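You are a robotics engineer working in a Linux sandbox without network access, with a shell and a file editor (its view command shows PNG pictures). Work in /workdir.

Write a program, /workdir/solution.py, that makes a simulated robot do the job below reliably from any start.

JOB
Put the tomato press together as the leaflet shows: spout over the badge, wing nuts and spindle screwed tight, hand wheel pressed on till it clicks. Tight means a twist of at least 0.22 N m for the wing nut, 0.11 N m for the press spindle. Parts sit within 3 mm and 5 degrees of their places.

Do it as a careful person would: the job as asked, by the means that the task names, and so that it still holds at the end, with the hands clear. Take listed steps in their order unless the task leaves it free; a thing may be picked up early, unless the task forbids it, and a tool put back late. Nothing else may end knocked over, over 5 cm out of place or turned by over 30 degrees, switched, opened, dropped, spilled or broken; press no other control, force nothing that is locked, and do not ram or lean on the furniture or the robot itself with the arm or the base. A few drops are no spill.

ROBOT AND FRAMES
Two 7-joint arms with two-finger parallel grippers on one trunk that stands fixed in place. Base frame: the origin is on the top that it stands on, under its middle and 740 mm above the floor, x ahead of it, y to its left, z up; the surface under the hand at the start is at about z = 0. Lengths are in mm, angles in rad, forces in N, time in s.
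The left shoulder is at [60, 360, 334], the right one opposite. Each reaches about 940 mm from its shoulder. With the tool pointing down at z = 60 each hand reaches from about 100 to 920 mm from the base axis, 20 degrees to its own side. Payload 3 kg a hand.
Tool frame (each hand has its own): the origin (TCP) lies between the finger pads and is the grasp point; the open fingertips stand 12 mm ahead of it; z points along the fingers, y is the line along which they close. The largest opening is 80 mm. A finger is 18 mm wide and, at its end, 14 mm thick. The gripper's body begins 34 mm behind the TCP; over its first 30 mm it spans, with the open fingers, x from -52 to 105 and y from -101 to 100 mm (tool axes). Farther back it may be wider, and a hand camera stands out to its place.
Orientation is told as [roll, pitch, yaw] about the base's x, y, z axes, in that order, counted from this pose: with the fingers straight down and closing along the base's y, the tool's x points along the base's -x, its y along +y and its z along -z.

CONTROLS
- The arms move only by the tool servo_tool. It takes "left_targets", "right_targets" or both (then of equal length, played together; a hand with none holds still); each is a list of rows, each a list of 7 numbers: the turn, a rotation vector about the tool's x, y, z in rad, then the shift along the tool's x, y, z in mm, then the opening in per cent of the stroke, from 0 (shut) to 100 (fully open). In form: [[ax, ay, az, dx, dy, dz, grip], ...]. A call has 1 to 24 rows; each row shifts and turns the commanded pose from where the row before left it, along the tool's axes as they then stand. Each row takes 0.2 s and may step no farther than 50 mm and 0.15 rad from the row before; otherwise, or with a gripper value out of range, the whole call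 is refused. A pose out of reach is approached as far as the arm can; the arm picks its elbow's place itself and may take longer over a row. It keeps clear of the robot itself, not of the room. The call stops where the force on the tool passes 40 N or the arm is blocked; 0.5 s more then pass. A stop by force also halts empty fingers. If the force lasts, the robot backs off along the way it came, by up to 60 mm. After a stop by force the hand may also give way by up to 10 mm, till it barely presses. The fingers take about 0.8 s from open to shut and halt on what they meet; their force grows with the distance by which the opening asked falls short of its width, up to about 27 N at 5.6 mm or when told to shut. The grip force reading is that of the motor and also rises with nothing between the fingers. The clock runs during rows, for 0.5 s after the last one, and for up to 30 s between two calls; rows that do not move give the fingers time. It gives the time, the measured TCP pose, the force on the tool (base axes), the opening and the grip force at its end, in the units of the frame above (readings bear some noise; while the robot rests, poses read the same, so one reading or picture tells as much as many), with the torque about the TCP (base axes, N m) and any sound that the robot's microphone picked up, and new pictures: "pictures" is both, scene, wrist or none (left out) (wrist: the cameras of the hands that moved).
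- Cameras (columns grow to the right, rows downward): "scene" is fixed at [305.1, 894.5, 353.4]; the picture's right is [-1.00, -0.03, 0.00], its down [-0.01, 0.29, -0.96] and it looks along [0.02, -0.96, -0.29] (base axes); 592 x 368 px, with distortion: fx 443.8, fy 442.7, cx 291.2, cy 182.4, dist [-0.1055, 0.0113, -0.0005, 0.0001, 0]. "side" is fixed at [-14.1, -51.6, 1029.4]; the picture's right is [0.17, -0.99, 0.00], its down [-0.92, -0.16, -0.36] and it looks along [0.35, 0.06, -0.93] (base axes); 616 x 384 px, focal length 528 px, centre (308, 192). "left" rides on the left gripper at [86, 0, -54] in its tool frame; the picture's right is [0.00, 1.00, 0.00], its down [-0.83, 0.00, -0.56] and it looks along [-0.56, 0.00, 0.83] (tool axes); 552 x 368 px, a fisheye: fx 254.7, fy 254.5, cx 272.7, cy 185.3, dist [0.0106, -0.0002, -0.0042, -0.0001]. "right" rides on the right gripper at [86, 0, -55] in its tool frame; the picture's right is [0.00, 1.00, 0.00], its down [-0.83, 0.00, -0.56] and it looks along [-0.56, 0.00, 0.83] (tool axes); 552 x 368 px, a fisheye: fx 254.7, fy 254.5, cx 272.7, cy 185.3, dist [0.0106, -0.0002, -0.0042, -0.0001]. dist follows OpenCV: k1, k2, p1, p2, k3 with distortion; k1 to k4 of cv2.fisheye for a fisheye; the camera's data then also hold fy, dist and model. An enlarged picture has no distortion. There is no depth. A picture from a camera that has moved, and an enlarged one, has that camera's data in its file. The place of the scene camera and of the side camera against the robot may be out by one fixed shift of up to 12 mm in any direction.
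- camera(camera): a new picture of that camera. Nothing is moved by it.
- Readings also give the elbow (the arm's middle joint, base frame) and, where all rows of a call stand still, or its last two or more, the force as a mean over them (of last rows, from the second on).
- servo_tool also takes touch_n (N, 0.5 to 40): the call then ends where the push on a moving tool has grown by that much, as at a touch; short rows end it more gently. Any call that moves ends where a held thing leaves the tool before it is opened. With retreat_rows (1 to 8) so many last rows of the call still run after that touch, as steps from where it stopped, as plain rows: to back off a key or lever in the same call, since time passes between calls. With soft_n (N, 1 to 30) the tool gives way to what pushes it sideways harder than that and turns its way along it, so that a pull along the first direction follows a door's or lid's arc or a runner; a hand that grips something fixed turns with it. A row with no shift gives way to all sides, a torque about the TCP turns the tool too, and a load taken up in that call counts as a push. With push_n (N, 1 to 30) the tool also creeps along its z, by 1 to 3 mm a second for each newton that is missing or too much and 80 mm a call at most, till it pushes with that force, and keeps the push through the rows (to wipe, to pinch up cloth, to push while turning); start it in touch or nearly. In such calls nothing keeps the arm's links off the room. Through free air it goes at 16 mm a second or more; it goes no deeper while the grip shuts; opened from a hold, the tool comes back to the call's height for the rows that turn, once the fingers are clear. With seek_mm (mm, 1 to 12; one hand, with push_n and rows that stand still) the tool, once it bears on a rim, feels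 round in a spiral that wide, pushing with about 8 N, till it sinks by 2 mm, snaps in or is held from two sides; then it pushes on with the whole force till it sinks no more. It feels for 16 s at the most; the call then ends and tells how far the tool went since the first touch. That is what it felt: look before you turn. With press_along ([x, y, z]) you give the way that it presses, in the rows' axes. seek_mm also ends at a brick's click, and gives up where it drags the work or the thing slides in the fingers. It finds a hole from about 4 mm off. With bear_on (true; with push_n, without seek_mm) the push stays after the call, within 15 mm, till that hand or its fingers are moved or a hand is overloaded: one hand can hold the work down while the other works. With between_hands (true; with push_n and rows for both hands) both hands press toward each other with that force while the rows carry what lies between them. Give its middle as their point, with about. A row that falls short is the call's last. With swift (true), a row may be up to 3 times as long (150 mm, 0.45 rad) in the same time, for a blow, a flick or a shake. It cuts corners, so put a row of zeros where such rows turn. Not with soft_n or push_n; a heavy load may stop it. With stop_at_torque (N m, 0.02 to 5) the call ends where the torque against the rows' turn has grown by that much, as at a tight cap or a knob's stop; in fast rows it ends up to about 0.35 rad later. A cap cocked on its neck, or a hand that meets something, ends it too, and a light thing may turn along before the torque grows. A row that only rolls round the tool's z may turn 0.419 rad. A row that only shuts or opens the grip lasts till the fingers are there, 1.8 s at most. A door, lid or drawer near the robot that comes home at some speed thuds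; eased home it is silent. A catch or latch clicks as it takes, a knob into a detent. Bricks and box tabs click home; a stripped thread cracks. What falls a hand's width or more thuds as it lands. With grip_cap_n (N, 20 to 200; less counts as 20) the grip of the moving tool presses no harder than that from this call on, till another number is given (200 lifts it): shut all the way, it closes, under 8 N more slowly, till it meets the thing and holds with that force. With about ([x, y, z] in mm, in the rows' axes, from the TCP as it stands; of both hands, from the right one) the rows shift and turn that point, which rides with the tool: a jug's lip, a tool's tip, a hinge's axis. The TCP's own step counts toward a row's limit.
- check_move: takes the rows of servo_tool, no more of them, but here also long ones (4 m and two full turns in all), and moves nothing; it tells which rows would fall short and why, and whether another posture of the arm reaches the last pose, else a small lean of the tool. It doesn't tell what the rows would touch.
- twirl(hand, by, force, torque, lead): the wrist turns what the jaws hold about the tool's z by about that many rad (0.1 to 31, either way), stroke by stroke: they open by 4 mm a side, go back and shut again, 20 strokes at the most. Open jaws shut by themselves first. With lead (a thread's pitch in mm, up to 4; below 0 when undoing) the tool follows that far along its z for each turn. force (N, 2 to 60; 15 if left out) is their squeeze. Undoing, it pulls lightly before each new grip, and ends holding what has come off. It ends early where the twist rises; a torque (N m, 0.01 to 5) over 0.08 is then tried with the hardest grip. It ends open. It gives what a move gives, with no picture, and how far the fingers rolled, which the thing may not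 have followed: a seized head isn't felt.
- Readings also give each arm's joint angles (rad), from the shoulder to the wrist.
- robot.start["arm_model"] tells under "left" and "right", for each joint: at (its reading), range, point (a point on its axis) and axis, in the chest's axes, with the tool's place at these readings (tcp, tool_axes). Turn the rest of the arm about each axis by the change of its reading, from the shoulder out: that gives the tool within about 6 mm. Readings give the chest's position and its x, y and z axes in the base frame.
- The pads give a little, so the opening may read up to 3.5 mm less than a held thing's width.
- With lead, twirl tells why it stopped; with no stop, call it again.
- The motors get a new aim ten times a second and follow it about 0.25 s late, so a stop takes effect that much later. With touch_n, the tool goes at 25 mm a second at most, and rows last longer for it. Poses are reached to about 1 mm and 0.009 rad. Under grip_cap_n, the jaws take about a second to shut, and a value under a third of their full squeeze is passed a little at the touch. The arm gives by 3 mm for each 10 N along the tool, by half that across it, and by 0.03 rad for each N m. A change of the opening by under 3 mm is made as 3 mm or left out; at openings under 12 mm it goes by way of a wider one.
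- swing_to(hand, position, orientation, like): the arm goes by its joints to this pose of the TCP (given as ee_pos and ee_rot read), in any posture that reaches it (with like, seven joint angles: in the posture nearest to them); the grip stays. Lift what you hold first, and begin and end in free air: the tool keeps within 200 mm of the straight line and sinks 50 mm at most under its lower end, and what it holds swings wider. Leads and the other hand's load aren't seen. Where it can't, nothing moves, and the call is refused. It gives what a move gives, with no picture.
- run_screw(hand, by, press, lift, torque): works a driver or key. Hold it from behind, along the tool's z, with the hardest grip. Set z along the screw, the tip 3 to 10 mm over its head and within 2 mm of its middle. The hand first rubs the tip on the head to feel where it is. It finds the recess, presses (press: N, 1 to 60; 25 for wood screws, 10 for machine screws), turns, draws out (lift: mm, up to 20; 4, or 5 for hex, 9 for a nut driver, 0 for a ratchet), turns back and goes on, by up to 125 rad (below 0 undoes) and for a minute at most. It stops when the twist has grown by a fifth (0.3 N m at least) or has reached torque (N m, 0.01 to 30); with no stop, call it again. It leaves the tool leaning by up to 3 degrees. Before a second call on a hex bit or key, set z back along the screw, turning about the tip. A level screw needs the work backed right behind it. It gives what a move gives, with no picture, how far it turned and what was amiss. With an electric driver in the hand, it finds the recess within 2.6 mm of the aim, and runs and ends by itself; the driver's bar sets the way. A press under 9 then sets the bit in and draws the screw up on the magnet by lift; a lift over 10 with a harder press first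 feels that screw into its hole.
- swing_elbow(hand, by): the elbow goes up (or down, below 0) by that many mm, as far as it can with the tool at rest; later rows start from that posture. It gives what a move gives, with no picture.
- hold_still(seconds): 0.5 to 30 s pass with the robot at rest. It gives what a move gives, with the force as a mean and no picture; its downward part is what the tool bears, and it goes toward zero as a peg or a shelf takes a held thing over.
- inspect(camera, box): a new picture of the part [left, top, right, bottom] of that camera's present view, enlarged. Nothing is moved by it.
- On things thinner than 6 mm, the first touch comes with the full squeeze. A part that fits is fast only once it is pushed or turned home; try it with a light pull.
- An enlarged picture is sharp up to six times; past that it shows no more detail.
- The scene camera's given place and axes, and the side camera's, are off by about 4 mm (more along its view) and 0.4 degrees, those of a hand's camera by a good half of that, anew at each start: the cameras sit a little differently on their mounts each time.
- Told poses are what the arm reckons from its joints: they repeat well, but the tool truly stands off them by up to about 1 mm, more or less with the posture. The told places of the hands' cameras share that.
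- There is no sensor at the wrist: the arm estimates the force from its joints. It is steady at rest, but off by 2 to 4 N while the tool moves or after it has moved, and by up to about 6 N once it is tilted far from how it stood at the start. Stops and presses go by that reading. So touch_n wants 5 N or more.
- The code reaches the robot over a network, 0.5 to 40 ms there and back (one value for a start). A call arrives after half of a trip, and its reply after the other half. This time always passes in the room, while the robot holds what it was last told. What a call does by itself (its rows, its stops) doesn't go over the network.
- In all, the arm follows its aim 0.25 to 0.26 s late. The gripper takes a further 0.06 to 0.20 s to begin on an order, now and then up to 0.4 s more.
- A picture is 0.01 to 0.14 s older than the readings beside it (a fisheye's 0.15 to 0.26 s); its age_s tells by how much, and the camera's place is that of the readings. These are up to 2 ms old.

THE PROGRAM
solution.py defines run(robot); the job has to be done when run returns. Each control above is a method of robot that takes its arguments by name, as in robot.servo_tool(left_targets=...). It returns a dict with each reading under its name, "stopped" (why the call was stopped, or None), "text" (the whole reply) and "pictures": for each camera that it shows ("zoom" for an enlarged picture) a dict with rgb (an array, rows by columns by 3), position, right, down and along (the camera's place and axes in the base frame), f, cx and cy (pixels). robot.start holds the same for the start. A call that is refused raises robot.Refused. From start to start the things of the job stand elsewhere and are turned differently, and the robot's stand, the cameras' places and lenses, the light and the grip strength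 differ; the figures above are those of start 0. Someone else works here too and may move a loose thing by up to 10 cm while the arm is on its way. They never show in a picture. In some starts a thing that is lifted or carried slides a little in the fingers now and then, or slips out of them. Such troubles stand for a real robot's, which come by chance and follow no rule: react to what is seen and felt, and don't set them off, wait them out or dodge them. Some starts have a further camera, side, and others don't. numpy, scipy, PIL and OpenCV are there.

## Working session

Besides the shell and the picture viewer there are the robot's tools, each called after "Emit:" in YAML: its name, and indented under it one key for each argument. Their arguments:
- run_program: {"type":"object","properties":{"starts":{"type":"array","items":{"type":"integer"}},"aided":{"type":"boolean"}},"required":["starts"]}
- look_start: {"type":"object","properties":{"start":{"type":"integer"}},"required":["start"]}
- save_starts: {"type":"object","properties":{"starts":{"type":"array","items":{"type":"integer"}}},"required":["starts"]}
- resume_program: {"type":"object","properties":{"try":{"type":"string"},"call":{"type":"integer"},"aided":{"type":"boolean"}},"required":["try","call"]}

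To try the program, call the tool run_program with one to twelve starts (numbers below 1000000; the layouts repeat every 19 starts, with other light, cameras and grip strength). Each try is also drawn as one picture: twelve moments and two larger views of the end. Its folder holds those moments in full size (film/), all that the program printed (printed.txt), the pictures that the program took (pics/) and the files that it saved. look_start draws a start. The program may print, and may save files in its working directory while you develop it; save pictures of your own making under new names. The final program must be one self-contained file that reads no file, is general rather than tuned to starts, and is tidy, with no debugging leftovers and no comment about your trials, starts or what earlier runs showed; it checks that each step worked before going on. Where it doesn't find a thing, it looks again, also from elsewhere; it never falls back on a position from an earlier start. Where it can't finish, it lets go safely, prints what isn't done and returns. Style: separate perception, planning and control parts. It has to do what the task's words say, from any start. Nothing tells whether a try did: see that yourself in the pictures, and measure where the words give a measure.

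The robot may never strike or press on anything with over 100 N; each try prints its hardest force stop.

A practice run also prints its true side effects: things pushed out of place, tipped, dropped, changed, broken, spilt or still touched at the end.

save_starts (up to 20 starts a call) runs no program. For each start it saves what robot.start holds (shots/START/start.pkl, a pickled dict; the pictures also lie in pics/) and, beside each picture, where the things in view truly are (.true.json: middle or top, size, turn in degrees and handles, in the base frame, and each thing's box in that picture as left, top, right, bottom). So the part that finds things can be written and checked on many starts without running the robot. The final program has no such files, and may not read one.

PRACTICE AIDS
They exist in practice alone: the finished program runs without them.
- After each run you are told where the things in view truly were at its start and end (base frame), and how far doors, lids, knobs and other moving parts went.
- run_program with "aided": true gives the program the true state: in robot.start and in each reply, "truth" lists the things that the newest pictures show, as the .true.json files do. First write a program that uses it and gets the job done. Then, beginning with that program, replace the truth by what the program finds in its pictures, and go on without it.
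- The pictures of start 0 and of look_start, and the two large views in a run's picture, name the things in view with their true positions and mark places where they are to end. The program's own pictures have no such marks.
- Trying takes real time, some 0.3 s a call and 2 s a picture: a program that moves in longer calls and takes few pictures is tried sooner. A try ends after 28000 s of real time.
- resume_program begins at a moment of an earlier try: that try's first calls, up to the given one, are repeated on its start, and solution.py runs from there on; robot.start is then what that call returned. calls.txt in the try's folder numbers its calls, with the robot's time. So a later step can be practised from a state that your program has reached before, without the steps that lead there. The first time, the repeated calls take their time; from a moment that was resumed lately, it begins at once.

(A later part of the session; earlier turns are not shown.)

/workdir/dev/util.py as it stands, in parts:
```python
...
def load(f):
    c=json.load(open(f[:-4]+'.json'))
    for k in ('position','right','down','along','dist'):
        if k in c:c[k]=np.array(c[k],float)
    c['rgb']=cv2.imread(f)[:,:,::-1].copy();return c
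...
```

```bash
cd /workdir && ls runs/039_start53 | grep -v "^s[0-9]" | head -30; ls shots | tr '\n' ' '; python3 - <<'EOF'
import json,glob
for s in (15,53):
    for f in glob.glob(f'shots/{s}/**/*.true.json',recursive=True)[:1]:
        d=json.load(open(f))
        d=d if isinstance(d,list) else d.get('things',d)
        for t in d:
            print(s,str(t)[:200])
EOF
```

```text
calls.txt
d001_68_basin.pkl
d003_76_basin.pkl
d004_89_base.pkl
d006_91_basin.pkl
d007_115_basin.pkl
d009_128_disc.pkl
d011_135_disc.pkl
d012_140_disc.pkl
d013_161_disc.pkl
d015_168_disc.pkl
d016_185_basin.pkl
d018_187_disc.pkl
d019_205_disc.pkl
d021_223_drum.pkl
d023_231_drum.pkl
d024_242_disc.pkl
d026_244_drum.pkl
d027_270_drum.pkl
d029_280_plate.pkl
d031_287_plate.pkl
d032_298_drum.pkl
d034_300_plate.pkl
d035_319_plate.pkl
film
film.png
log.txt
moves.txt
pics
printed.txt
0 1 10 11 12 13 14 15 16 17 18 2 3 4 5 6 7 8 9 15 {'name': 'press base', 'centre': [227.0, 58.0, 78.0], 'size': [200.0, 138.0, 156.0], 'yaw': 24.0, 'tilt': 0, 'foot_top_z': [0.0, 156.0], 'box': [242, 171, 311, 282]}
15 {'name': 'juice basin', 'centre': [398.0, 419.0, 21.0], 'size': [120.0, 144.0, 26.0], 'yaw': -90.0, 'tilt': 0, 'foot_top_z': [8.0, 34.0], 'box': [130, 76, 186, 136]}
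15 {'name': 'draining disc', 'centre': [263.0, 408.0, 19.0], 'size': [87.0, 87.0, 22.0], 'yaw': -3.0, 'tilt': 0, 'foot_top_z': [8.0, 30.0], 'box': [114, 143, 155, 181]}
15 {'name': 'pierced drum', 'centre': [385.0, 244.0, 41.0], 'size': [96.0, 96.0, 66.0], 'yaw': -93.0, 'tilt': 0, 'foot_top_z': [8.0, 74.0], 'box': [198, 107, 247, 160]}
15 {'name': 'pressing plate', 'centre': [267.0, 269.0, 40.0], 'size': [87.0, 87.0, 64.0], 'yaw': -90.0, 'tilt': 0, 'foot_top_z': [8.0, 72.0], 'box': [172, 163, 213, 201]}
15 {'name': 'thrust button', 'centre': [229.0, -344.0, 12.0], 'size': [24.0, 24.0, 14.0], 'yaw': -7.0, 'tilt': 90, 'foot_top_z': [-5.0, 28.0], 'box': [454, 293, 466, 306]}
15 {'name': 'press crossbar', 'centre': [445.0, -272.0, 20.0], 'size': [200.0, 32.0, 24.0], 'yaw': -69.0, 'tilt': 0, 'foot_top_z': [8.0, 32.0], 'box': [408, 184, 504, 201]}
15 {'name': 'column sleeve', 'centre': [360.0, -100.0, 63.0], 'size': [20.0, 20.0, 110.0], 'yaw': -90.0, 'tilt': 0, 'foot_top_z': [8.0, 118.0], 'box': [362, 180, 378, 206]}
15 {'name': 'washer', 'centre': [270.0, -95.0, 18.0], 'size': [22.0, 22.0, 3.0], 'yaw': -90.0, 'tilt': 0, 'foot_top_z': [16.0, 19.0], 'box': [346, 233, 357, 243]}
15 {'name': 'column sleeve', 'centre': [360.0, -155.0, 63.0], 'size': [20.0, 20.0, 110.0], 'yaw': -90.0, 'tilt': 0, 'foot_top_z': [8.0, 118.0], 'box': [387, 190, 405, 215]}
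15 {'name': 'washer', 'centre': [270.0, -145.0, 18.0], 'size': [22.0, 22.0, 3.0], 'yaw': -90.0, 'tilt': 0, 'foot_top_z': [16.0, 19.0], 'box': [369, 241, 379, 251]}
15 {'name': 'wing nut', 'centre': [243.0, -205.0, 16.0], 'size': [42.0, 16.0, 21.0], 'yaw': -98.0, 'tilt': 90, 'foot_top_z': [8.0, 24.0], 'box': [387, 263, 406, 277]}
15 {'name': 'wing nut', 'centre': [269.0, -271.0, 16.0], 'size': [42.0, 16.0, 21.0], 'yaw': 45.0, 'tilt': 90, 'foot_top_z': [8.0, 24.0], 'box': [425, 257, 440, 277]}
15 {'name': 'press spindle', 'centre': [315.0, -210.0, 20.0], 'size': [24.0, 24.0, 65.0], 'yaw': 81.0, 'tilt': 90, 'foot_top_z': [8.0, 32.0], 'box': [395, 231, 426, 244]}
15 {'name': 'hand wheel', 'centre': [341.0, -327.0, 22.0], 'size': [56.0, 56.0, 27.0], 'yaw': -98.0, 'tilt': 0, 'foot_top_z': [8.0, 35.0], 'box': [455, 230, 483, 258]}
15 {'name': 'press leaflet', 'centre': [608.0, 126.0, 133.0], 'size': [420.0, 193.0, 265.0], 'yaw': -90.0, 'tilt': 0, 'foot_top_z': [0.0, 265.0], 'box': [211, 0, 426, 138]}
```

Emit:
run_program:
  starts: [69,72,74,58]
  aided: true

```text
start 69: the program ran to its end; ended at 2682 s after 1507 calls; force stops 0; side effects: none; picture: runs/041_start69/film.png
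truly, at the start (base frame, mm): press base middle [231.0, 61.0, 78.0], turned 89.0 degrees; juice basin middle [354.0, 390.0, 21.0], turned -78.0 degrees; draining disc middle [207.0, 415.0, 19.0], turned -90.0 degrees; pierced drum middle [365.0, 255.0, 41.0], turned -90.0 degrees; pressing plate middle [220.0, 260.0, 40.0], turned -90.0 degrees; thrust button middle [189.0, -260.0, 15.0], turned -6.0 degrees; press crossbar middle [393.0, -223.0, 20.0], turned -78.0 degrees; column sleeve middle [310.0, -100.0, 63.0], turned -90.0 degrees; washer middle [220.0, -95.0, 18.0], turned -90.0 degrees; column sleeve middle [310.0, -155.0, 63.0], turned -90.0 degrees; washer middle [220.0, -145.0, 18.0], turned -90.0 degrees; wing nut middle [279.0, -220.0, 16.0], turned 140.0 degrees; wing nut middle [178.0, -130.0, 16.0], turned -78.0 degrees; press spindle middle [391.0, -85.0, 20.0], turned 122.0 degrees; hand wheel middle [295.0, -323.0, 22.0], turned 127.0 degrees; press leaflet middle [569.0, 137.0, 133.0], turned -93.0 degrees
truly, at the end (base frame, mm): press base middle [231.0, 61.0, 78.0], turned 89.0 degrees; juice basin middle [245.0, 60.0, 31.0], turned 88.0 degrees; draining disc middle [233.0, 61.0, 33.0], turned -128.0 degrees; pierced drum middle [233.0, 60.0, 55.0], turned -7.0 degrees; pressing plate middle [231.0, 60.0, 76.0], turned 47.0 degrees; thrust button middle [231.0, 60.0, 107.0], turned -133.0 degrees; press crossbar middle [231.0, 61.0, 140.0], turned -91.0 degrees; column sleeve middle [233.0, 142.0, 73.0], turned -65.0 degrees; washer middle [232.0, 142.0, 145.0], turned -83.0 degrees; column sleeve middle [228.0, -22.0, 73.0], turned 160.0 degrees; washer middle [229.0, -22.0, 145.0], turned 90.0 degrees; wing nut middle [232.0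, 143.0, 157.0], turned -132.0 degrees; wing nut middle [228.0, -21.0, 157.0], turned -76.0 degrees; press spindle middle [231.0, 61.0, 153.0], turned 27.0 degrees; hand wheel middle [231.0, 61.0, 188.0], turned 130.0 degrees
At the plate: the plate is not where it was. Looking again.
At the washer: the right hand does not reach where it was sent. Looking again.
At the washer: the right arm finds no way to where it is needed. Looking again.
At the washer: the right hand does not reach where it was sent. Looking again.
At the washer: the right hand was stopped on its way. Looking again.
The press is put together.

start 72: the program ran to its end; ended at 2876 s after 1734 calls; force stops 0; side effects: none; picture: runs/041_start72/film.png
truly, at the start (base frame, mm): press base middle [226.0, 58.0, 78.0], turned 24.0 degrees; juice basin middle [398.0, 419.0, 21.0], turned -90.0 degrees; draining disc middle [263.0, 408.0, 19.0], turned -3.0 degrees; pierced drum middle [384.0, 244.0, 41.0], turned -93.0 degrees; pressing plate middle [267.0, 269.0, 40.0], turned -90.0 degrees; thrust button middle [229.0, -344.0, 12.0], turned -7.0 degrees; press crossbar middle [445.0, -272.0, 20.0], turned -69.0 degrees; column sleeve middle [360.0, -100.0, 63.0], turned -90.0 degrees; washer middle [270.0, -95.0, 18.0], turned -90.0 degrees; column sleeve middle [360.0, -155.0, 63.0], turned -90.0 degrees; washer middle [270.0, -145.0, 18.0], turned -90.0 degrees; wing nut middle [243.0, -205.0, 16.0], turned -98.0 degrees; wing nut middle [269.0, -271.0, 16.0], turned 45.0 degrees; press spindle middle [315.0, -210.0, 20.0], turned 81.0 degrees; hand wheel middle [341.0, -327.0, 22.0], turned -98.0 degrees; press leaflet middle [608.0, 126.0, 133.0], turned -90.0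 degrees
truly, at the end (base frame, mm): press base middle [226.0, 58.0, 78.0], turned 24.0 degrees; juice basin middle [230.0, 46.0, 31.0], turned 21.0 degrees; draining disc middle [226.0, 56.0, 33.0], turned 97.0 degrees; pierced drum middle [226.0, 57.0, 55.0], turned -15.0 degrees; pressing plate middle [226.0, 58.0, 76.0], turned -33.0 degrees; thrust button middle [226.0, 58.0, 107.0], turned -71.0 degrees; press crossbar middle [227.0, 58.0, 140.0], turned 24.0 degrees; column sleeve middle [300.0, 93.0, 73.0], turned 52.0 degrees; washer middle [300.0, 93.0, 145.0], turned 105.0 degrees; column sleeve middle [151.0, 25.0, 73.0], turned -143.0 degrees; washer middle [152.0, 25.0, 145.0], turned 100.0 degrees; wing nut middle [151.0, 25.0, 157.0], turned 21.0 degrees; wing nut middle [301.0, 92.0, 157.0], turned 64.0 degrees; press spindle middle [227.0, 58.0, 153.0], turned 94.0 degrees; hand wheel middle [227.0, 58.0, 188.0], turned -42.0 degrees
At the drum: the drum slipped out of the fingers. Looking again.
At the plate: the plate is not where it was. Looking again.
At the sleeve: the sleeve does not go into its place. Looking again.
At the spindle: no way was found to take the spindle to its place. Looking again.
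At the spindle: no way was found to take the spindle to its place. Looking again.
At the spindle: no way was found to take the spindle to its place. Looking again.
At the spindle: no way was found to take the spindle to its place. Looking again.
At the spindle: no way was found to take the spindle to its place. Looking again.
At the spindle: no way was found to take the spindle to its place. Looking again.
At the spindle: the spindle slipped out of the fingers. Looking again.
The press is put together.

start 74: the program ran to its end; ended at 1635 s after 1204 calls; force stops 0; side effects: none; picture: runs/041_start74/film.png
truly, at the start (base frame, mm): press base middle [327.0, 112.0, 78.0], turned 88.0 degrees; juice basin middle [452.0, 459.0, 21.0], turned 81.0 degrees; draining disc middle [257.0, 465.0, 19.0], turned -90.0 degrees; pierced drum middle [415.0, 305.0, 41.0], turned -90.0 degrees; pressing plate middle [270.0, 310.0, 40.0], turned -90.0 degrees; thrust button middle [251.0, -245.0, 15.0], turned -97.0 degrees; press crossbar middle [423.0, -160.0, 20.0], turned -97.0 degrees; column sleeve middle [366.0, -52.0, 63.0], turned -97.0 degrees; washer middle [277.0, -37.0, 18.0], turned -97.0 degrees; column sleeve middle [359.0, -107.0, 63.0], turned -97.0 degrees; washer middle [271.0, -86.0, 18.0], turned -97.0 degrees; wing nut middle [293.0, -162.0, 16.0], turned 172.0 degrees; wing nut middle [352.0, -15.0, 9.0], turned -3.0 degrees; press spindle middle [369.0, -147.0, 20.0], turned 136.0 degrees; hand wheel middle [309.0, -246.0, 22.0], turned 169.0 degrees; press leaflet middle [607.0, 126.0, 133.0], turned -88.0 degrees
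truly, at the end (base frame, mm): press base middle [327.0, 112.0, 78.0], turned 88.0 degrees; juice basin middle [338.0, 111.0, 31.0], turned 87.0 degrees; draining disc middle [326.0, 112.0, 33.0], turned -94.0 degrees; pierced drum middle [326.0, 112.0, 55.0], turned -90.0 degrees; pressing plate middle [326.0, 112.0, 76.0], turned -113.0 degrees; thrust button middle [326.0, 112.0, 107.0], turned 40.0 degrees; press crossbar middle [326.0, 112.0, 140.0], turned -92.0 degrees; column sleeve middle [329.0, 195.0, 73.0], turned 127.0 degrees; washer middle [329.0, 194.0, 146.0], turned -52.0 degrees; column sleeve middle [323.0, 30.0, 73.0], turned -100.0 degrees; washer middle [367.0, 203.0, 20.0], turned 61.0 degrees; wing nut middle [295.0, -163.0, 16.0], turned 172.0 degrees; wing nut middle [352.0, -15.0, 9.0], turned -3.0 degrees; press spindle middle [367.0, -149.0, 20.0], turned -134.0 degrees; hand wheel middle [309.0, -246.0, 22.0], turned 169.0 degrees
At the disc: the left hand was stopped on its way. Looking again.
At the disc: the disc slipped out of the fingers. Looking again.
At the button: the button slipped out of the fingers. Looking again.
At the washer: the washer slipped out of the fingers. Looking again.
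At the washer: no way was found to take the washer to its place. Looking again.
At the washer: no way was found to take the washer to its place. Looking again.
At the washer: no way was found to take the washer to its place. Looking again.
At the washer: no way was found to take the washer to its place. Looking again.
At the washer: no way was found to take the washer to its place. Looking again.
At the washer: no way was found to take the washer to its place. Looking again.
At the washer: no way was found to take the washer to its place. Looking again.
At the washer: no way was found to take the washer to its place. Looking again.
At the washer: no way was found to take the washer to its place. Looking again.
At the washer: no way was found to take the washer to its place. Looking again.
At the washer: no way was found to take the washer to its place. Looking again.
Stopped, as no way was found to take the washer to its place. Not done: washer, nut, nut, spindle, wheel.

start 58: the program ran to its end; ended at 1438 s after 1053 calls; force stops 0; side effects: none; picture: runs/041_start58/film.png
truly, at the start (base frame, mm): press base middle [241.0, 51.0, 78.0], turned 161.0 degrees; juice basin middle [399.0, 408.0, 21.0], turned -87.0 degrees; draining disc middle [259.0, 391.0, 19.0], turned 12.0 degrees; pierced drum middle [422.0, 254.0, 41.0], turned -87.0 degrees; pressing plate middle [277.0, 251.0, 40.0], turned -87.0 degrees; thrust button middle [221.0, -258.0, 15.0], turned 68.0 degrees; press crossbar middle [419.0, -248.0, 20.0], turned 92.0 degrees; column sleeve middle [360.0, -100.0, 63.0], turned -90.0 degrees; washer middle [270.0, -95.0, 18.0], turned -90.0 degrees; column sleeve middle [360.0, -155.0, 63.0], turned -90.0 degrees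; washer middle [270.0, -145.0, 18.0], turned -90.0 degrees; wing nut middle [232.0, -165.0, 16.0], turned -88.0 degrees; wing nut middle [311.0, -84.0, 16.0], turned 92.0 degrees; press spindle middle [330.0, -247.0, 20.0], turned 38.0 degrees; hand wheel middle [341.0, -317.0, 22.0], turned 88.0 degrees; press leaflet middle [611.0, 72.0, 133.0], turned -91.0 degrees
truly, at the end (base frame, mm): press base middle [241.0, 51.0, 78.0], turned 161.0 degrees; juice basin middle [245.0, 61.0, 31.0], turned 160.0 degrees; draining disc middle [241.0, 50.0, 33.0], turned -89.0 degrees; pierced drum middle [240.0, 50.0, 55.0], turned -150.0 degrees; pressing plate middle [239.0, 50.0, 76.0], turned -139.0 degrees; thrust button middle [240.0, 50.0, 107.0], turned 50.0 degrees; press crossbar middle [419.0, -248.0, 20.0], turned 92.0 degrees; column sleeve middle [322.0, -5.0, 33.0], turned 32.0 degrees; washer middle [270.0, -95.0, 18.0], turned -90.0 degrees; column sleeve middle [163.0, 77.0, 73.0], turned -142.0 degrees; washer middle [270.0, -145.0, 18.0], turned -90.0 degrees; wing nut middle [232.0, -163.0, 16.0], turned -88.0 degrees; wing nut middle [311.0, -81.0, 15.0], turned 92.0 degrees; press spindle middle [320.0, -234.0, 20.0], turned 128.0 degrees; hand wheel middle [341.0, -317.0, 22.0], turned 88.0 degrees
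At the sleeve: the sleeve slipped out of the fingers. Looking again.
At the sleeve: the sleeve is not where it was. Looking again.
At the sleeve: no way was found to take the sleeve to its place. Looking again.
At the sleeve: no way was found to take the sleeve to its place. Looking again.
At the sleeve: no way was found to take the sleeve to its place. Looking again.
At the sleeve: no way was found to take the sleeve to its place. Looking again.
At the sleeve: no way was found to take the sleeve to its place. Looking again.
At the sleeve: the sleeve is not where it was. Looking again.
At the sleeve: the sleeve is not where it was. Looking again.
At the sleeve: no way was found to take the sleeve to its place. Looking again.
At the sleeve: no way was found to take the sleeve to its place. Looking again.
At the sleeve: no way was found to take the sleeve to its place. Looking again.
At the sleeve: the sleeve is not where it was. Looking again.
Stopped, as the sleeve is not where it was. Not done: sleeve, crossbar, washer, washer, nut, nut, spindle, wheel.
```

```bash
cd /workdir && python3 dev/off.py 041; cat dev/l.sh dev/t.sh; grep -n "TROUBLE" runs/041_start74/log.txt | head -6; grep -n "TROUBLE" runs/041_start58/log.txt | head -4
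```

```text
041_start58 basi(-0.3 0.2 -1°) disc(-0.3 -0.1) drum(0.6 0.3) plat(1.6 0.6) butt(0.6 0.3) base moves 1
041_start69 basi(-0.5 -3.0 -1°) disc(0.0 -2.0) drum(-2.0 -2.0) plat(-1.0 -0.0) spin(-0.0 -0.0) butt(-1.0 -1.0) cros(-0.0 -0.0) whee(-0.0 -0.0) base moves 1
041_start72 basi(-1.5 -1.2 -3°) disc(-1.7 -2.4) drum(-1.3 -1.5) plat(-1.3 -1.5) butt(-0.5 0.3) spin(-0.0 -1.0) cros(0.4 -0.1) whee(0.4 -0.1) base moves 1
041_start74 basi(-0.4 -0.0 -1°) disc(-0.0 -0.0) drum(-0.0 -0.0) plat(-0.0 -0.0) butt(-0.0 -0.0) cros(-0.0 -0.0) base moves 1
#!/bin/bash
# l.sh run [from call] : compact log
cat /workdir/runs/$1*/log.txt | sed 's/np.float64//g;s/array//g;s/  */ /g;s/\[ /[/g;s/stopped in row \([0-9]*\) ([a-z]* hand): the force on the tool changed /touch\1/' | awk -v f=${2:-0} -F'[][]' '$2>=f' | grep -vE "^\[[0-9]+\] (survey|edge|leaflet|drying board|peg board|mount) " | cut -c1-${W:-170}
#!/bin/bash
# t.sh run_start [from] [to]: main events
W=${W:-190} /workdir/dev/l.sh $1 ${2:-0} | awk -v t=${3:-99999} -F'[][]' '$2<=t' | grep -E "=====|TROUBLE|refused|replan|REPLY|swing off|twirl|tighten|push|pull" | sed 's/\.00\b//g;s/\.000\b//g;s/\(\.[0-9][0-9]\)[0-9]*/\1/g'
62:[129] TROUBLE the left hand was stopped on its way
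63:[130] TROUBLE the disc slipped out of the fingers
204:[363] TROUBLE the button slipped out of the fingers
352:[640] TROUBLE the washer slipped out of the fingers
391:[727] TROUBLE no way was found to take the washer to its place
396:[771] TROUBLE no way was found to take the washer to its place
247:[383] TROUBLE the sleeve slipped out of the fingers
253:[426] TROUBLE the sleeve is not where it was
300:[532] TROUBLE no way was found to take the sleeve to its place
303:[574] TROUBLE no way was found to take the sleeve to its place
```

```bash
cd /workdir && cat src/f_control.py
```

```text
# ======================================================================================
# Control I: one arm's motions, grip and camera
# ======================================================================================

TOUCH, BUMP = 7.0, 15.0    # forces (N) that end a careful move, and a move through what should be air


class Trouble(Exception):
    """A step that did not go as planned."""


class NoWay(Trouble):
    """An arm did not get somewhere, but has touched nothing."""


class Arm:
    """Drives one arm and keeps track of its state and of what it holds."""

    ROW_SHIFT, ROW_TURN, ROW_ROLL, ROWS = 40.0, 0.14, 0.4, 24
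    FIELD = np.array([[-180.0, -170.0], [180.0, 165.0]])    # the useful part of the fisheye picture

    def __init__(self, robot, side):
        self.robot, self.side = robot, side
        self.model = Kinematics(side, robot.start)
        self.load = None
        self.read(robot.start)
        self.take(None, np.eye(4))
        self.opening = self.gap
        self.lens = robot.start["pictures"][side]
        self.told_mount = placed(CAMERA_MOUNT, apply(inverse(self.pose), self.lens["position"]))
        self.mount_error, self.wood = np.eye(4), np.zeros(2)

    def read(self, reply):
        def value(name):
            return np.array(reply[f"{self.side}_{name}"], float)

        self.reply = reply
        self.pose = pose_from_reading(value("ee_pos"), value("ee_rot"))
        self.joints, self.gap = value("joint angles"), float(value("finger_gap"))
        self.force, self.torque = value("ft_force"), value("torque")
        if self.load and self.gap < self.load_width / 4:
            lost, self.load = self.load, None
            raise Trouble(f"the {lost.kind} slipped out of the fingers")

    def points(self):
        return hand_points(self.gap, self.load and self.load.shape, inverse(self.grip))

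    def blockers(self, tool):
        held = [(self.load.shape, tool @ self.grip)] if self.load else []
        return [(FINGER, tool @ frame) for frame in finger_frames(self.gap)] + held

    def rows(self, rows, **options):
        """Play rows of (turn, shift) in the tool's axes. Returns why they were stopped, or None."""
        grip = float(np.clip(self.opening / FULL_GAP * 100, 0, 100))
        for first in range(0, len(rows), self.ROWS):
            targets = [[*map(float, row), grip] for row in rows[first:first + self.ROWS]]
            self.read(self.robot.servo_tool(**{self.side + "_targets": targets}, pictures="none", **options))
            if self.reply["stopped"]:
                return self.reply["stopped"]
        return None

    def move(self, *way, step=ROW_SHIFT, **options):
        """Straight moves of the tool from pose to pose. Returns why they were stopped, or None."""
        rows = []
        for start, goal in zip((self.pose, *way), way):
            change = inverse(start) @ goal
            spin = rotation_vector(change)
            count = int(max(np.linalg.norm(change[:3, 3]) / step, np.linalg.norm(spin) / self.ROW_TURN)) + 1
            rows += [[*spin / count, *turn(-spin * k / count)[:3, :3] @ change[:3, 3] / count] for k in range(count)]
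        return self.rows(rows, **options)

    def go(self, *way, **options):
        """The same through free air, where nothing should stop the tool."""
        stop = self.move(*way, **options)
        if stop:
            raise Trouble(f"the {self.side} hand was stopped on its way")
        if distance_between(self.pose, way[-1]) > 8:
            self.model.shun(self.joints)
            raise NoWay(f"the {self.side} hand does not reach where it was sent")

    def settle(self, goal, point=(0.0, 0.0, 0.0), tolerance=0.35, lean=0.012):
        """Go to a pose, and correct until the given point of the tool is where that pose has it."""
        self.go(goal, step=25.0)
        for _ in range(5):
            miss, leaning = apply(goal, point) - apply(self.pose, point), angle_between(self.pose, goal) > lean
            if np.linalg.norm(miss[:2]) < tolerance and abs(miss[2]) < 1.0 and not leaning:
                break
            self.go(goal if leaning else moved(self.pose, 0.7 * miss))
        note("settle", _, miss, angle_between(self.pose, goal))

    def lower(self, distance, step, **options):
        """Straight down, or up, in rows of at most one step. Returns why that was stopped, or None."""
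        count = int(abs(distance) / step) + 1
        return self.rows([[0, 0, 0, *(-distance / count * self.pose[2, :3])]] * count, **options)

    def feel_down(self, height, step, force=TOUCH):
        """Down to a height, going on after a touch as long as the tool gets deeper. Returns whether it got there."""
        for attempt in range(4):
            before = self.pose[2, 3]
            if before < height + 0.5 or not self.lower(before - height, 1.0 if attempt else step, touch_n=force):
                return True
            note("touch", self.pose[2, 3] - height, self.force)
            if before - self.pose[2, 3] < 1.5 or self.pose[2, 3] < height + 4 and step <= 1.0:
                break
        return False

    def seek(self):
        """The held part bears on a rim: feel around until it sinks."""
        self.rows([[0.0] * 6] * 3, push_n=TOUCH, seek_mm=3.0, press_along=(-self.pose[2, :3]).tolist())
        note("seek", self.pose[:3, 3], self.force, self.reply["text"].split("\n")[0][:200], self.reply["stopped"])

    def hop(self, joints):
        """Go to a nearby posture. Returns False if the robot refuses."""
        pose = self.model.tool(joints)
        try:
            self.read(self.robot.swing_to(hand=self.side, position=pose[:3, 3].tolist(),
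                                          orientation=angles_of(pose).tolist(), like=joints.tolist()))
        except self.robot.Refused:
            note("refused", self.side, self.joints, joints)
            return False
        if np.abs((self.joints - joints)[[1, 3, 5]]).max() > 0.05: note("swing off", self.side, joints, self.joints - joints, self.pose[:3, 3] - pose[:3, 3])    # DEV
        if self.reply["stopped"]:
            raise Trouble(f"the {self.side} arm was stopped: {self.reply['stopped']}")
        return True

    def swing(self, joints):
        """Go to a posture along the straight line in joint space, in short hops.
        Returns the posture to which the robot refused to go, or None."""
        hops = int((np.abs(joints - self.joints) / [0.7, 0.7, 0.9, 0.7, 1.2, 1.2, 2.9]).max()) + 1
        waypoints, refusals = list(np.linspace(self.joints, joints, hops + 1)[1:]), 0
        while waypoints:
            if self.hop(waypoints[0]):
                waypoints.pop(0)
            elif refusals < 4 and np.abs(waypoints[0] - self.joints).max() > 0.4:
                refusals += 1
                waypoints.insert(0, (self.joints + waypoints[0]) / 2)
            else:
                return waypoints[0]
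        return None

    def set_opening(self, opening, **options):
        self.opening = opening
        self.rows([[0.0] * 6], **options)

    def shut_gently(self, width):
        """Close the fingers on something of about this width, without knocking it."""
        steps = [*spaced(self.gap, max(width - 4, 0.0), 3.5)[1:], 0.0] if width > 12 else [0.0]
        self.opening = 0.0
        targets = [[0.0] * 6 + [float(gap / FULL_GAP * 100)] for gap in steps]
        self.read(self.robot.servo_tool(**{self.side + "_targets": targets}, pictures="none"))

    def twirl(self, angle, thread):
        """Spin what is between the fingers down its thread. Returns how far they rolled, and why they stopped."""
        self.load = None
        self.read(self.robot.twirl(hand=self.side, by=angle, force=15, lead=thread.pitch, torque=thread.snug))
        self.opening = self.gap
        note("twirl", self.pose[:3, 3], self.gap, {k: v for k, v in self.reply.items() if k in ("fingers rolled", "strokes", "stopped")})
        return self.reply["fingers rolled"], self.reply["stopped"]

    def twist(self):
        """The torque with which things resist a roll of the tool."""
        return -self.torque @ self.pose[:3, 2]

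    def take(self, body, grip):
        """Note that the fingers hold this body, at this pose in the tool's frame."""
        self.load, self.load_width, self.last_down = body, self.gap, -self.pose[2, :3]
        self.grip = self.first_grip = grip

    def rest(self, seconds=0.5):
        self.read(self.robot.hold_still(seconds=seconds))

    def offsets_of(self, tool, points):
        """Where points show in the hand camera's fisheye picture, from its centre."""
        local = apply(inverse(tool @ self.told_mount), points)
        angles = np.arctan2(np.hypot(local[..., 0], local[..., 1]), local[..., 2])
        return self.lens["f"] * angles[..., None] * unit(local[..., :2])

    def share_seen(self, tool, points, others):
        """The share of the points that the camera would show with the hand at this pose."""
        offsets, eye = self.offsets_of(tool, points), (tool @ self.told_mount)[:3, 3]
        seen = ((offsets > self.FIELD[0] + 10) & (offsets < self.FIELD[1] - 10)).all(1)
        for blocker in self.blockers(tool) + others:
            seen[seen] = ~hidden_by(*blocker, points[seen], eye)
        return seen.mean()

    def photo(self, points, margin):
        """An enlarged picture of the points and a margin around them. The arm should be at rest."""
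        points = (np.reshape(points, (-1, 1, 3)) + margin * np.r_[np.eye(3), -np.eye(3)]).reshape(-1, 3)
        offsets = np.clip(self.offsets_of(self.pose, points), *self.FIELD)
        half = np.minimum(max(np.ptp(offsets, axis=0).max() / 2, 46), np.ptp(self.FIELD, axis=0) / 2)
        middle = np.clip((offsets.min(0) + offsets.max(0)) / 2, self.FIELD[0] + half, self.FIELD[1] - half)
        return self.zoom(middle - half, middle + half)

    def zoom(self, low, high):
        """An enlarged picture of a part of the fisheye's, given by its corners' offsets from the centre."""
        frame = [int(v) for v in np.r_[low, high] + [self.lens["cx"], self.lens["cy"]] * 2]
        picture = self.robot.inspect(camera=self.side, box=frame)["pictures"]["zoom"]
        view = View(np.asarray(picture["rgb"]), camera_pose(picture) @ self.mount_error, picture["f"],
                    (picture["cx"] - 0.5, picture["cy"] - 0.5), self.blockers(self.pose))
        view.wood = self.wood
        return view

    def calibrate(self):
        """Find how the camera really sits on the hand, from pictures of the finger pads."""
        self.mount_error, shots = np.eye(4), []
        for gap in (24.0, 76.0):
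            self.set_opening(gap)
            self.rest()
            for side in (-1, 1):
                view = self.photo(apply(self.pose, (0, side * (gap / 2 + 5), 2)), 21.0)
                view.pose = self.told_mount
                shots.append((view, pad_edges(self.gap, side)))
        error, support = true_mount(shots)
        note("mount", self.side, error[:3, 3], support)
        if support > 0.6:
            self.mount_error = error
        return support > 0.6
```

```bash
cd /workdir && cat dev/log.py; W=200 dev/l.sh 041_start69 | awk -F'[][]' '$2<=420' | grep -E "=====|centre|CHECK|press|TROUBLE|inserted|support|grip " | head -90
```

```text
import pickle as _pk, time as _tm, os as _os
np.set_printoptions(suppress=True,linewidth=220,precision=2,floatmode='fixed')
_L=dict(f=None,n=0,calls=0,t=0,robot=None)
def note(*a):
    if _L['f'] is None: _L['f']=open('log.txt','w')
    print('[%d]'%_L['calls'],*[('%.3f'%x if isinstance(x,float) else x) for x in a],file=_L['f'],flush=True)
def show(views,items,others=()):
    names={id(v):k for k,v in SHAPES.items()};names[id(FINGER)]='finger';nm=lambda L:[(names[id(s)],p) for s,p in L]
    _pk.dump(([(int(v.rgb.sum()),v.pose,v.focal,v.centre,nm(v.blockers),v.wood) for v in views],nm(items),nm(others)),open('d%03d_%d_%s.pkl'%(_L['n']+1,_L['calls'],names[id(items[0][0])]),'wb'))
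    for v in views:
        im=v.rgb[:,:,::-1].astype(np.float32);g=200/max(np.percentile(im,97),1)
        im=np.clip(255*(im*g/255)**0.75,0,255).astype(np.uint8).copy()
        for sh,pose in items:
            p,t=visible_edges(sh,pose,v,others)
            for u in v.project(apply(pose,p)): cv2.circle(im,(int(round(u[0]*16)),int(round(u[1]*16))),14,(0,255,0),-1,cv2.LINE_AA,4)
        _L['n']+=1;cv2.imwrite('s%03d_%d.jpg'%(_L['n'],_L['calls']),im)
class Counted:
    def __init__(s,r,first=0): s.r=r;s.start=r.start;s.Refused=r.Refused;_L['calls']=first;s.last=r.start
    def fill(s):
        s.start=dict(s.start);s.start['pictures']={k:s.r.camera(camera=k)['pictures'][k] for k in SIDES};_L['calls']+=2;return s
    def __getattr__(s,k):
        f=getattr(s.r,k)
        def g(**kw):
            _L['calls']+=1
            r=f(**kw)
            if 'left_ee_pos' in r: s.last=r
            st=[l for l in r.get('text','').split('\n') if l.startswith('stops so far') or 'sound' in l.lower() or 'heard' in l.lower()]
            if st and st!=_L.get('st'): note('  REPLY',st)
            if st: _L['st']=st
            for t in r.get('truth',[]):
                key=(t['name'],*t['centre'],t['yaw'] if t['name'].split()[-1] in('base','basin','nut','crossbar','spindle') else 0,t.get('tilt'))
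                if key not in _L.setdefault('seen',set()):
                    if _L['calls']>60: note('    TRUTH',*key)
                    _L['seen'].add(key)
            if _L.get('g') is None: _L['g']=open('moves.txt','w')
            side=kw.get('hand') or kw.get('camera') or ('left' if 'left_targets' in kw else 'right' if 'right_targets' in kw else None)
            if side in SIDES and k!='inspect' and side+'_ee_pos' in r: print(_L['calls'],k[:5],side[0],len(kw.get(side+'_targets',())),*[np.array(r[side+'_'+x]) for x in ('ee_pos','ee_rot','joint angles','ft_force')],r[side+'_finger_gap'],{a:b for a,b in kw.items() if a[-2:] in('_n','mm') or a=='stop_at_torque'} or '',(r['stopped'] or '')[:70],[l for l in r['text'].split('\n') if 'sound' in l.lower() or 'heard' in l.lower()] or '',file=_L['g'],flush=True)
            return r
        return g
def tell(robot,kinds=None):
    r=robot.camera(camera='side')
    for t in r.get('truth',[]):
        if kinds is None or any(k in t['name'] for k in kinds): note('  TRUTH',t['name'],t['centre'],t['yaw'],t['tilt'],t.get('foot_top_z'))
def save_state(tag,rig,extra=None):
    sc=rig.scene;f=lambda L:[(b.kind,b.pose,None) for b in L]
    _pk.dump(dict(calls=_L['calls'],loose=f(sc.loose),built=f(sc.built),boards=f(sc.boards),others=f(sc.others),walls=sc.walls,extra=extra,
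        arms={s:dict(mount_error=a.mount_error,wood=a.wood,opening=a.opening,grip=a.grip,first_grip=a.first_grip,load_width=a.load_width,load=sc.loose.index(a.load) if a.load else None) for s,a in rig.arms.items()}),open('state_%04d_%s.pkl'%(_L['calls'],tag),'wb'))
def load_state(rig,S):
    sc=rig.scene
    def f(L):
        out=[Body(k,p) for k,p,_ in L]
        for b,x in zip(out,L):
            if x[2] is not None and L is S['built']: b.pose=L[0][1]@x[2]
        return out
    sc.loose,sc.built,sc.boards,sc.others,sc.walls=f(S['loose']),f(S['built']),f(S['boards']),f(S['others']),S['walls']
    for x in sc.built:
        x.pose=shift(*x.pose[:3,3])@rot_z(yaw_of(x.pose))
    for s,a in rig.arms.items():
        for k,v in S['arms'][s].items(): setattr(a,k,v)
        a.load=None if a.load is None else sc.loose[a.load]
[56] ===== basin left [355.14 389.39 21.00] 0.256 10 2.583 [231.35 60.43 18.00] 0.000 22.000 22.000 0.000
[75] grip basin 9.200 [0.07 -0.31 0.72] [-0.00 -0.00 -0.01] 0.689
[89] press [231.18 60.49 -0.00] 1.546 moved [-0.17 0.06] 0.710
[89] support base [231.15 60.50 -0.25] moved [-0.04 0.01 -0.25] 0.713
[91] grip basin 9.200 [0.11 0.54 0.94] [0.01 0.01 -0.01] 0.716
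[99] inserted [0.26 -0.53 -0.28] [2.30 -0.70 -1.50] [0.06 0.32 0.05]
[99] centre [-0.23 0.52 -0.00]
[116] press [231.54 60.71 -0.00] 1.547 moved [0.36 0.22] 0.720
[116] CHECK basin [-1.01 -0.93 -0.83] -0.009 -0.827
[116] ===== disc left [207.38 414.69 18.85] 45.001 23.600 3.813 [232.44 59.67 22.00] 0.000 35.600 35.600 0.000
[136] grip disc 22.800 [-1.12 0.10 0.84] [-0.00 0.01 0.00] 0.738
[147] press [231.67 60.30 0.00] 1.549 moved [0.13 -0.41] 0.651 [-0.5, -0.8]
[147] support basin [232.38 59.77 17.21] moved [-0.09 -0.00 -0.79] 0.743
[149] grip disc 22.800 [-0.94 -0.26 0.63] [0.00 0.00 -0.00] 0.807
[158] inserted [0.24 0.03 -0.61] [0.50 0.00 -1.90] [-0.32 0.25 -0.09]
[158] centre [-0.94 0.50 -0.00]
[174] press [231.79 60.48 -0.00] 1.551 moved [0.12 0.18] 0.692 [-0.2, -0.5]
[174] CHECK disc [-0.06 0.05 -0.94] -1.517 -0.939
[174] ===== drum right [365.55 254.77 41.00] 0.256 3.000 0.809 [231.74 60.43 22.00] 0.000 15.000 15.000 0.000
[195] grip drum 3.300 [-0.51 0.74 2.88] [0.00 -0.01 -0.03] 0.803
[206] press [231.93 60.21 -0.00] 1.546 moved [0.13 -0.27] 0.693 [-0.4, -0.9] [0.0, -0.6]
[206] support disc [232.48 60.17 21.65] moved [-0.05 -0.07 -0.35] 0.640
[208] grip drum 3.300 [-0.71 0.92 2.17] [-0.00 -0.01 -0.04] 0.777
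[212] inserted [-0.33 0.21 -1.84] [-1.20 -1.30 5.30] [-0.12 -0.05 0.06]
[212] centre [-0.22 -0.17 -0.00]
[221] press [231.83 60.07 -0.00] 1.544 moved [-0.09 -0.14] 0.608 [-0.1, -0.9] [0.7, -1.3]
[221] CHECK drum [1.05 -1.98 -0.69] 2.634 inf
[221] ===== drum right [233.82 61.03 54.31] 0.256 3.000 0.282 [233.19 60.78 22.00] 0.000 15.000 15.000 0.000
[233] press [231.83 60.44 -0.00] 1.546 moved [0.00 0.36] 0.635 [-0.2, -1.0] [0.4, -1.4]
[240] grip drum 3.000 [-0.75 1.04 -1.56] [-0.00 -0.01 -0.05] 0.746
[251] press [232.00 60.46 -0.00] 1.546 moved [0.16 0.02] 0.660 [-0.1, -2.1] [0.2, -2.9]
[251] support disc [234.88 60.53 21.81] moved [-0.00 -0.03 -0.19] 0.580
[253] grip drum 3.000 [-0.77 0.95 -1.32] [0.00 -0.00 -0.05] 0.793
[261] inserted [-0.06 0.49 1.69] [0.40 0.30 -0.70] [-0.12 -0.02 0.01]
[261] centre [-2.76 -0.53 -0.00]
[279] press [232.22 60.83 -0.00] 1.546 moved [0.23 0.37] 0.628 [-0.0, -1.9] [0.3, -2.4]
[279] CHECK drum [0.39 -2.32 -0.24] 2.875 inf
[279] ===== drum right [234.53 61.11 54.76] 0.256 3.000 0.280 [234.68 61.07 22.00] 0.000 15.000 15.000 0.000
[289] press [231.78 60.11 -0.00] 1.544 moved [-0.44 -0.72] 0.623 [0.3, -2.1] [0.9, -2.8]
[296] grip drum 3.300 [-0.46 0.71 -0.92] [-0.00 -0.01 -0.03] 0.757
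[307] press [231.72 60.14 -0.00] 1.545 moved [-0.06 0.03] 0.696 [-0.2, -2.8] [-0.2, -3.6]
[307] support disc [235.16 59.71 21.16] moved [-0.12 -0.16 -0.84] 0.659
[309] grip drum 3.300 [-0.48 0.73 -0.86] [-0.00 -0.00 -0.03] 0.747
[313] inserted [-0.76 -0.27 -1.87] [-4.10 -3.30 3.70] [0.05 -0.02 0.14]
[313] centre [-2.79 0.54 -0.00]
[326] press [231.72 59.90 -0.00] 1.544 moved [-0.00 -0.23] 0.630 [-0.1, -2.6] [0.9, -2.6]
[326] CHECK drum [1.02 -1.82 -0.68] 2.660 -0.675
[326] ===== plate right [220.54 259.78 40.00] 15.002 23.600 1.082 [233.56 60.87 44.00] 0.000 35.600 35.600 0.000
[330] TRUTH pressing plate 279.000 260.000 40.000 0 0
[336] TROUBLE the plate is not where it was
[367] ===== plate right [279.52 259.63 40.00] 0.256 23.600 1.025 [233.21 61.53 44.00] 0.000 35.600 35.600 0.000
[382] TRUTH pressing plate 280.000 260.000 40.000 0 0
[383] TRUTH pressing plate 280.000 259.000 52.000 0 0
[384] TRUTH pressing plate 280.000 260.000 86.000 0 0
[386] grip plate 23.800 [-0.32 1.07 0.29] [-0.00 0.01 0.00] 0.700
[387] TRUTH pressing plate 287.000 225.000 178.000 0 5
[388] TRUTH pressing plate 235.000 60.000 231.000 0 0
[389] TRUTH pressing plate 235.000 61.000 141.000 0 0
[390] TRUTH pressing plate 165.000 21.000 212.000 0 0
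[391] TRUTH pressing plate 165.000 21.000 211.000 0 0
[394] TRUTH pressing plate 275.000 130.000 210.000 0 0
[395] TRUTH pressing plate 275.000 129.000 210.000 0 0
[397] press [231.14 59.40 -0.00] 1.548 moved [-0.23 -1.15] 0.704 [-0.1, -2.8] [0.7, -2.8] [1.7, -2.3]
[397] support drum [233.43 61.08 21.90] moved [-0.02 0.04 -0.10] 0.733
[399] grip plate 23.800 [0.16 0.98 1.06] [0.00 0.01 0.00] 0.783
[400] TRUTH pressing plate 234.000 61.000 126.000 0 1
[401] TRUTH pressing plate 234.000 62.000 125.000 0 1
[402] TRUTH pressing plate 235.000 61.000 126.000 0 1
[403] TRUTH pressing plate 235.000 62.000 126.000 0 1
[404] TRUTH pressing plate 235.000 61.000 127.000 0 1
[406] TRUTH pressing plate 235.000 62.000 116.000 0 1
[407] TRUTH pressing plate 235.000 62.000 81.000 0 1
[408] TRUTH pressing plate 235.000 62.000 76.000 0 1
[408] inserted [0.12 0.36 -0.95] [-0.90 -0.40 1.80] [-0.06 -0.16 0.01]
[408] centre [-2.40 -2.04 -0.00]
[409] TRUTH pressing plate 232.000 60.000 78.000 0 1
[411] TRUTH pressing plate 233.000 60.000 79.000 0 1
[413] TRUTH pressing plate 232.000 59.000 78.000 0 1
[414] TRUTH pressing plate 233.000 60.000 78.000 0 1
[415] TRUTH pressing plate 233.000 60.000 76.000 0 1
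[416] TRUTH pressing plate 233.000 60.000 76.000 0 0
```

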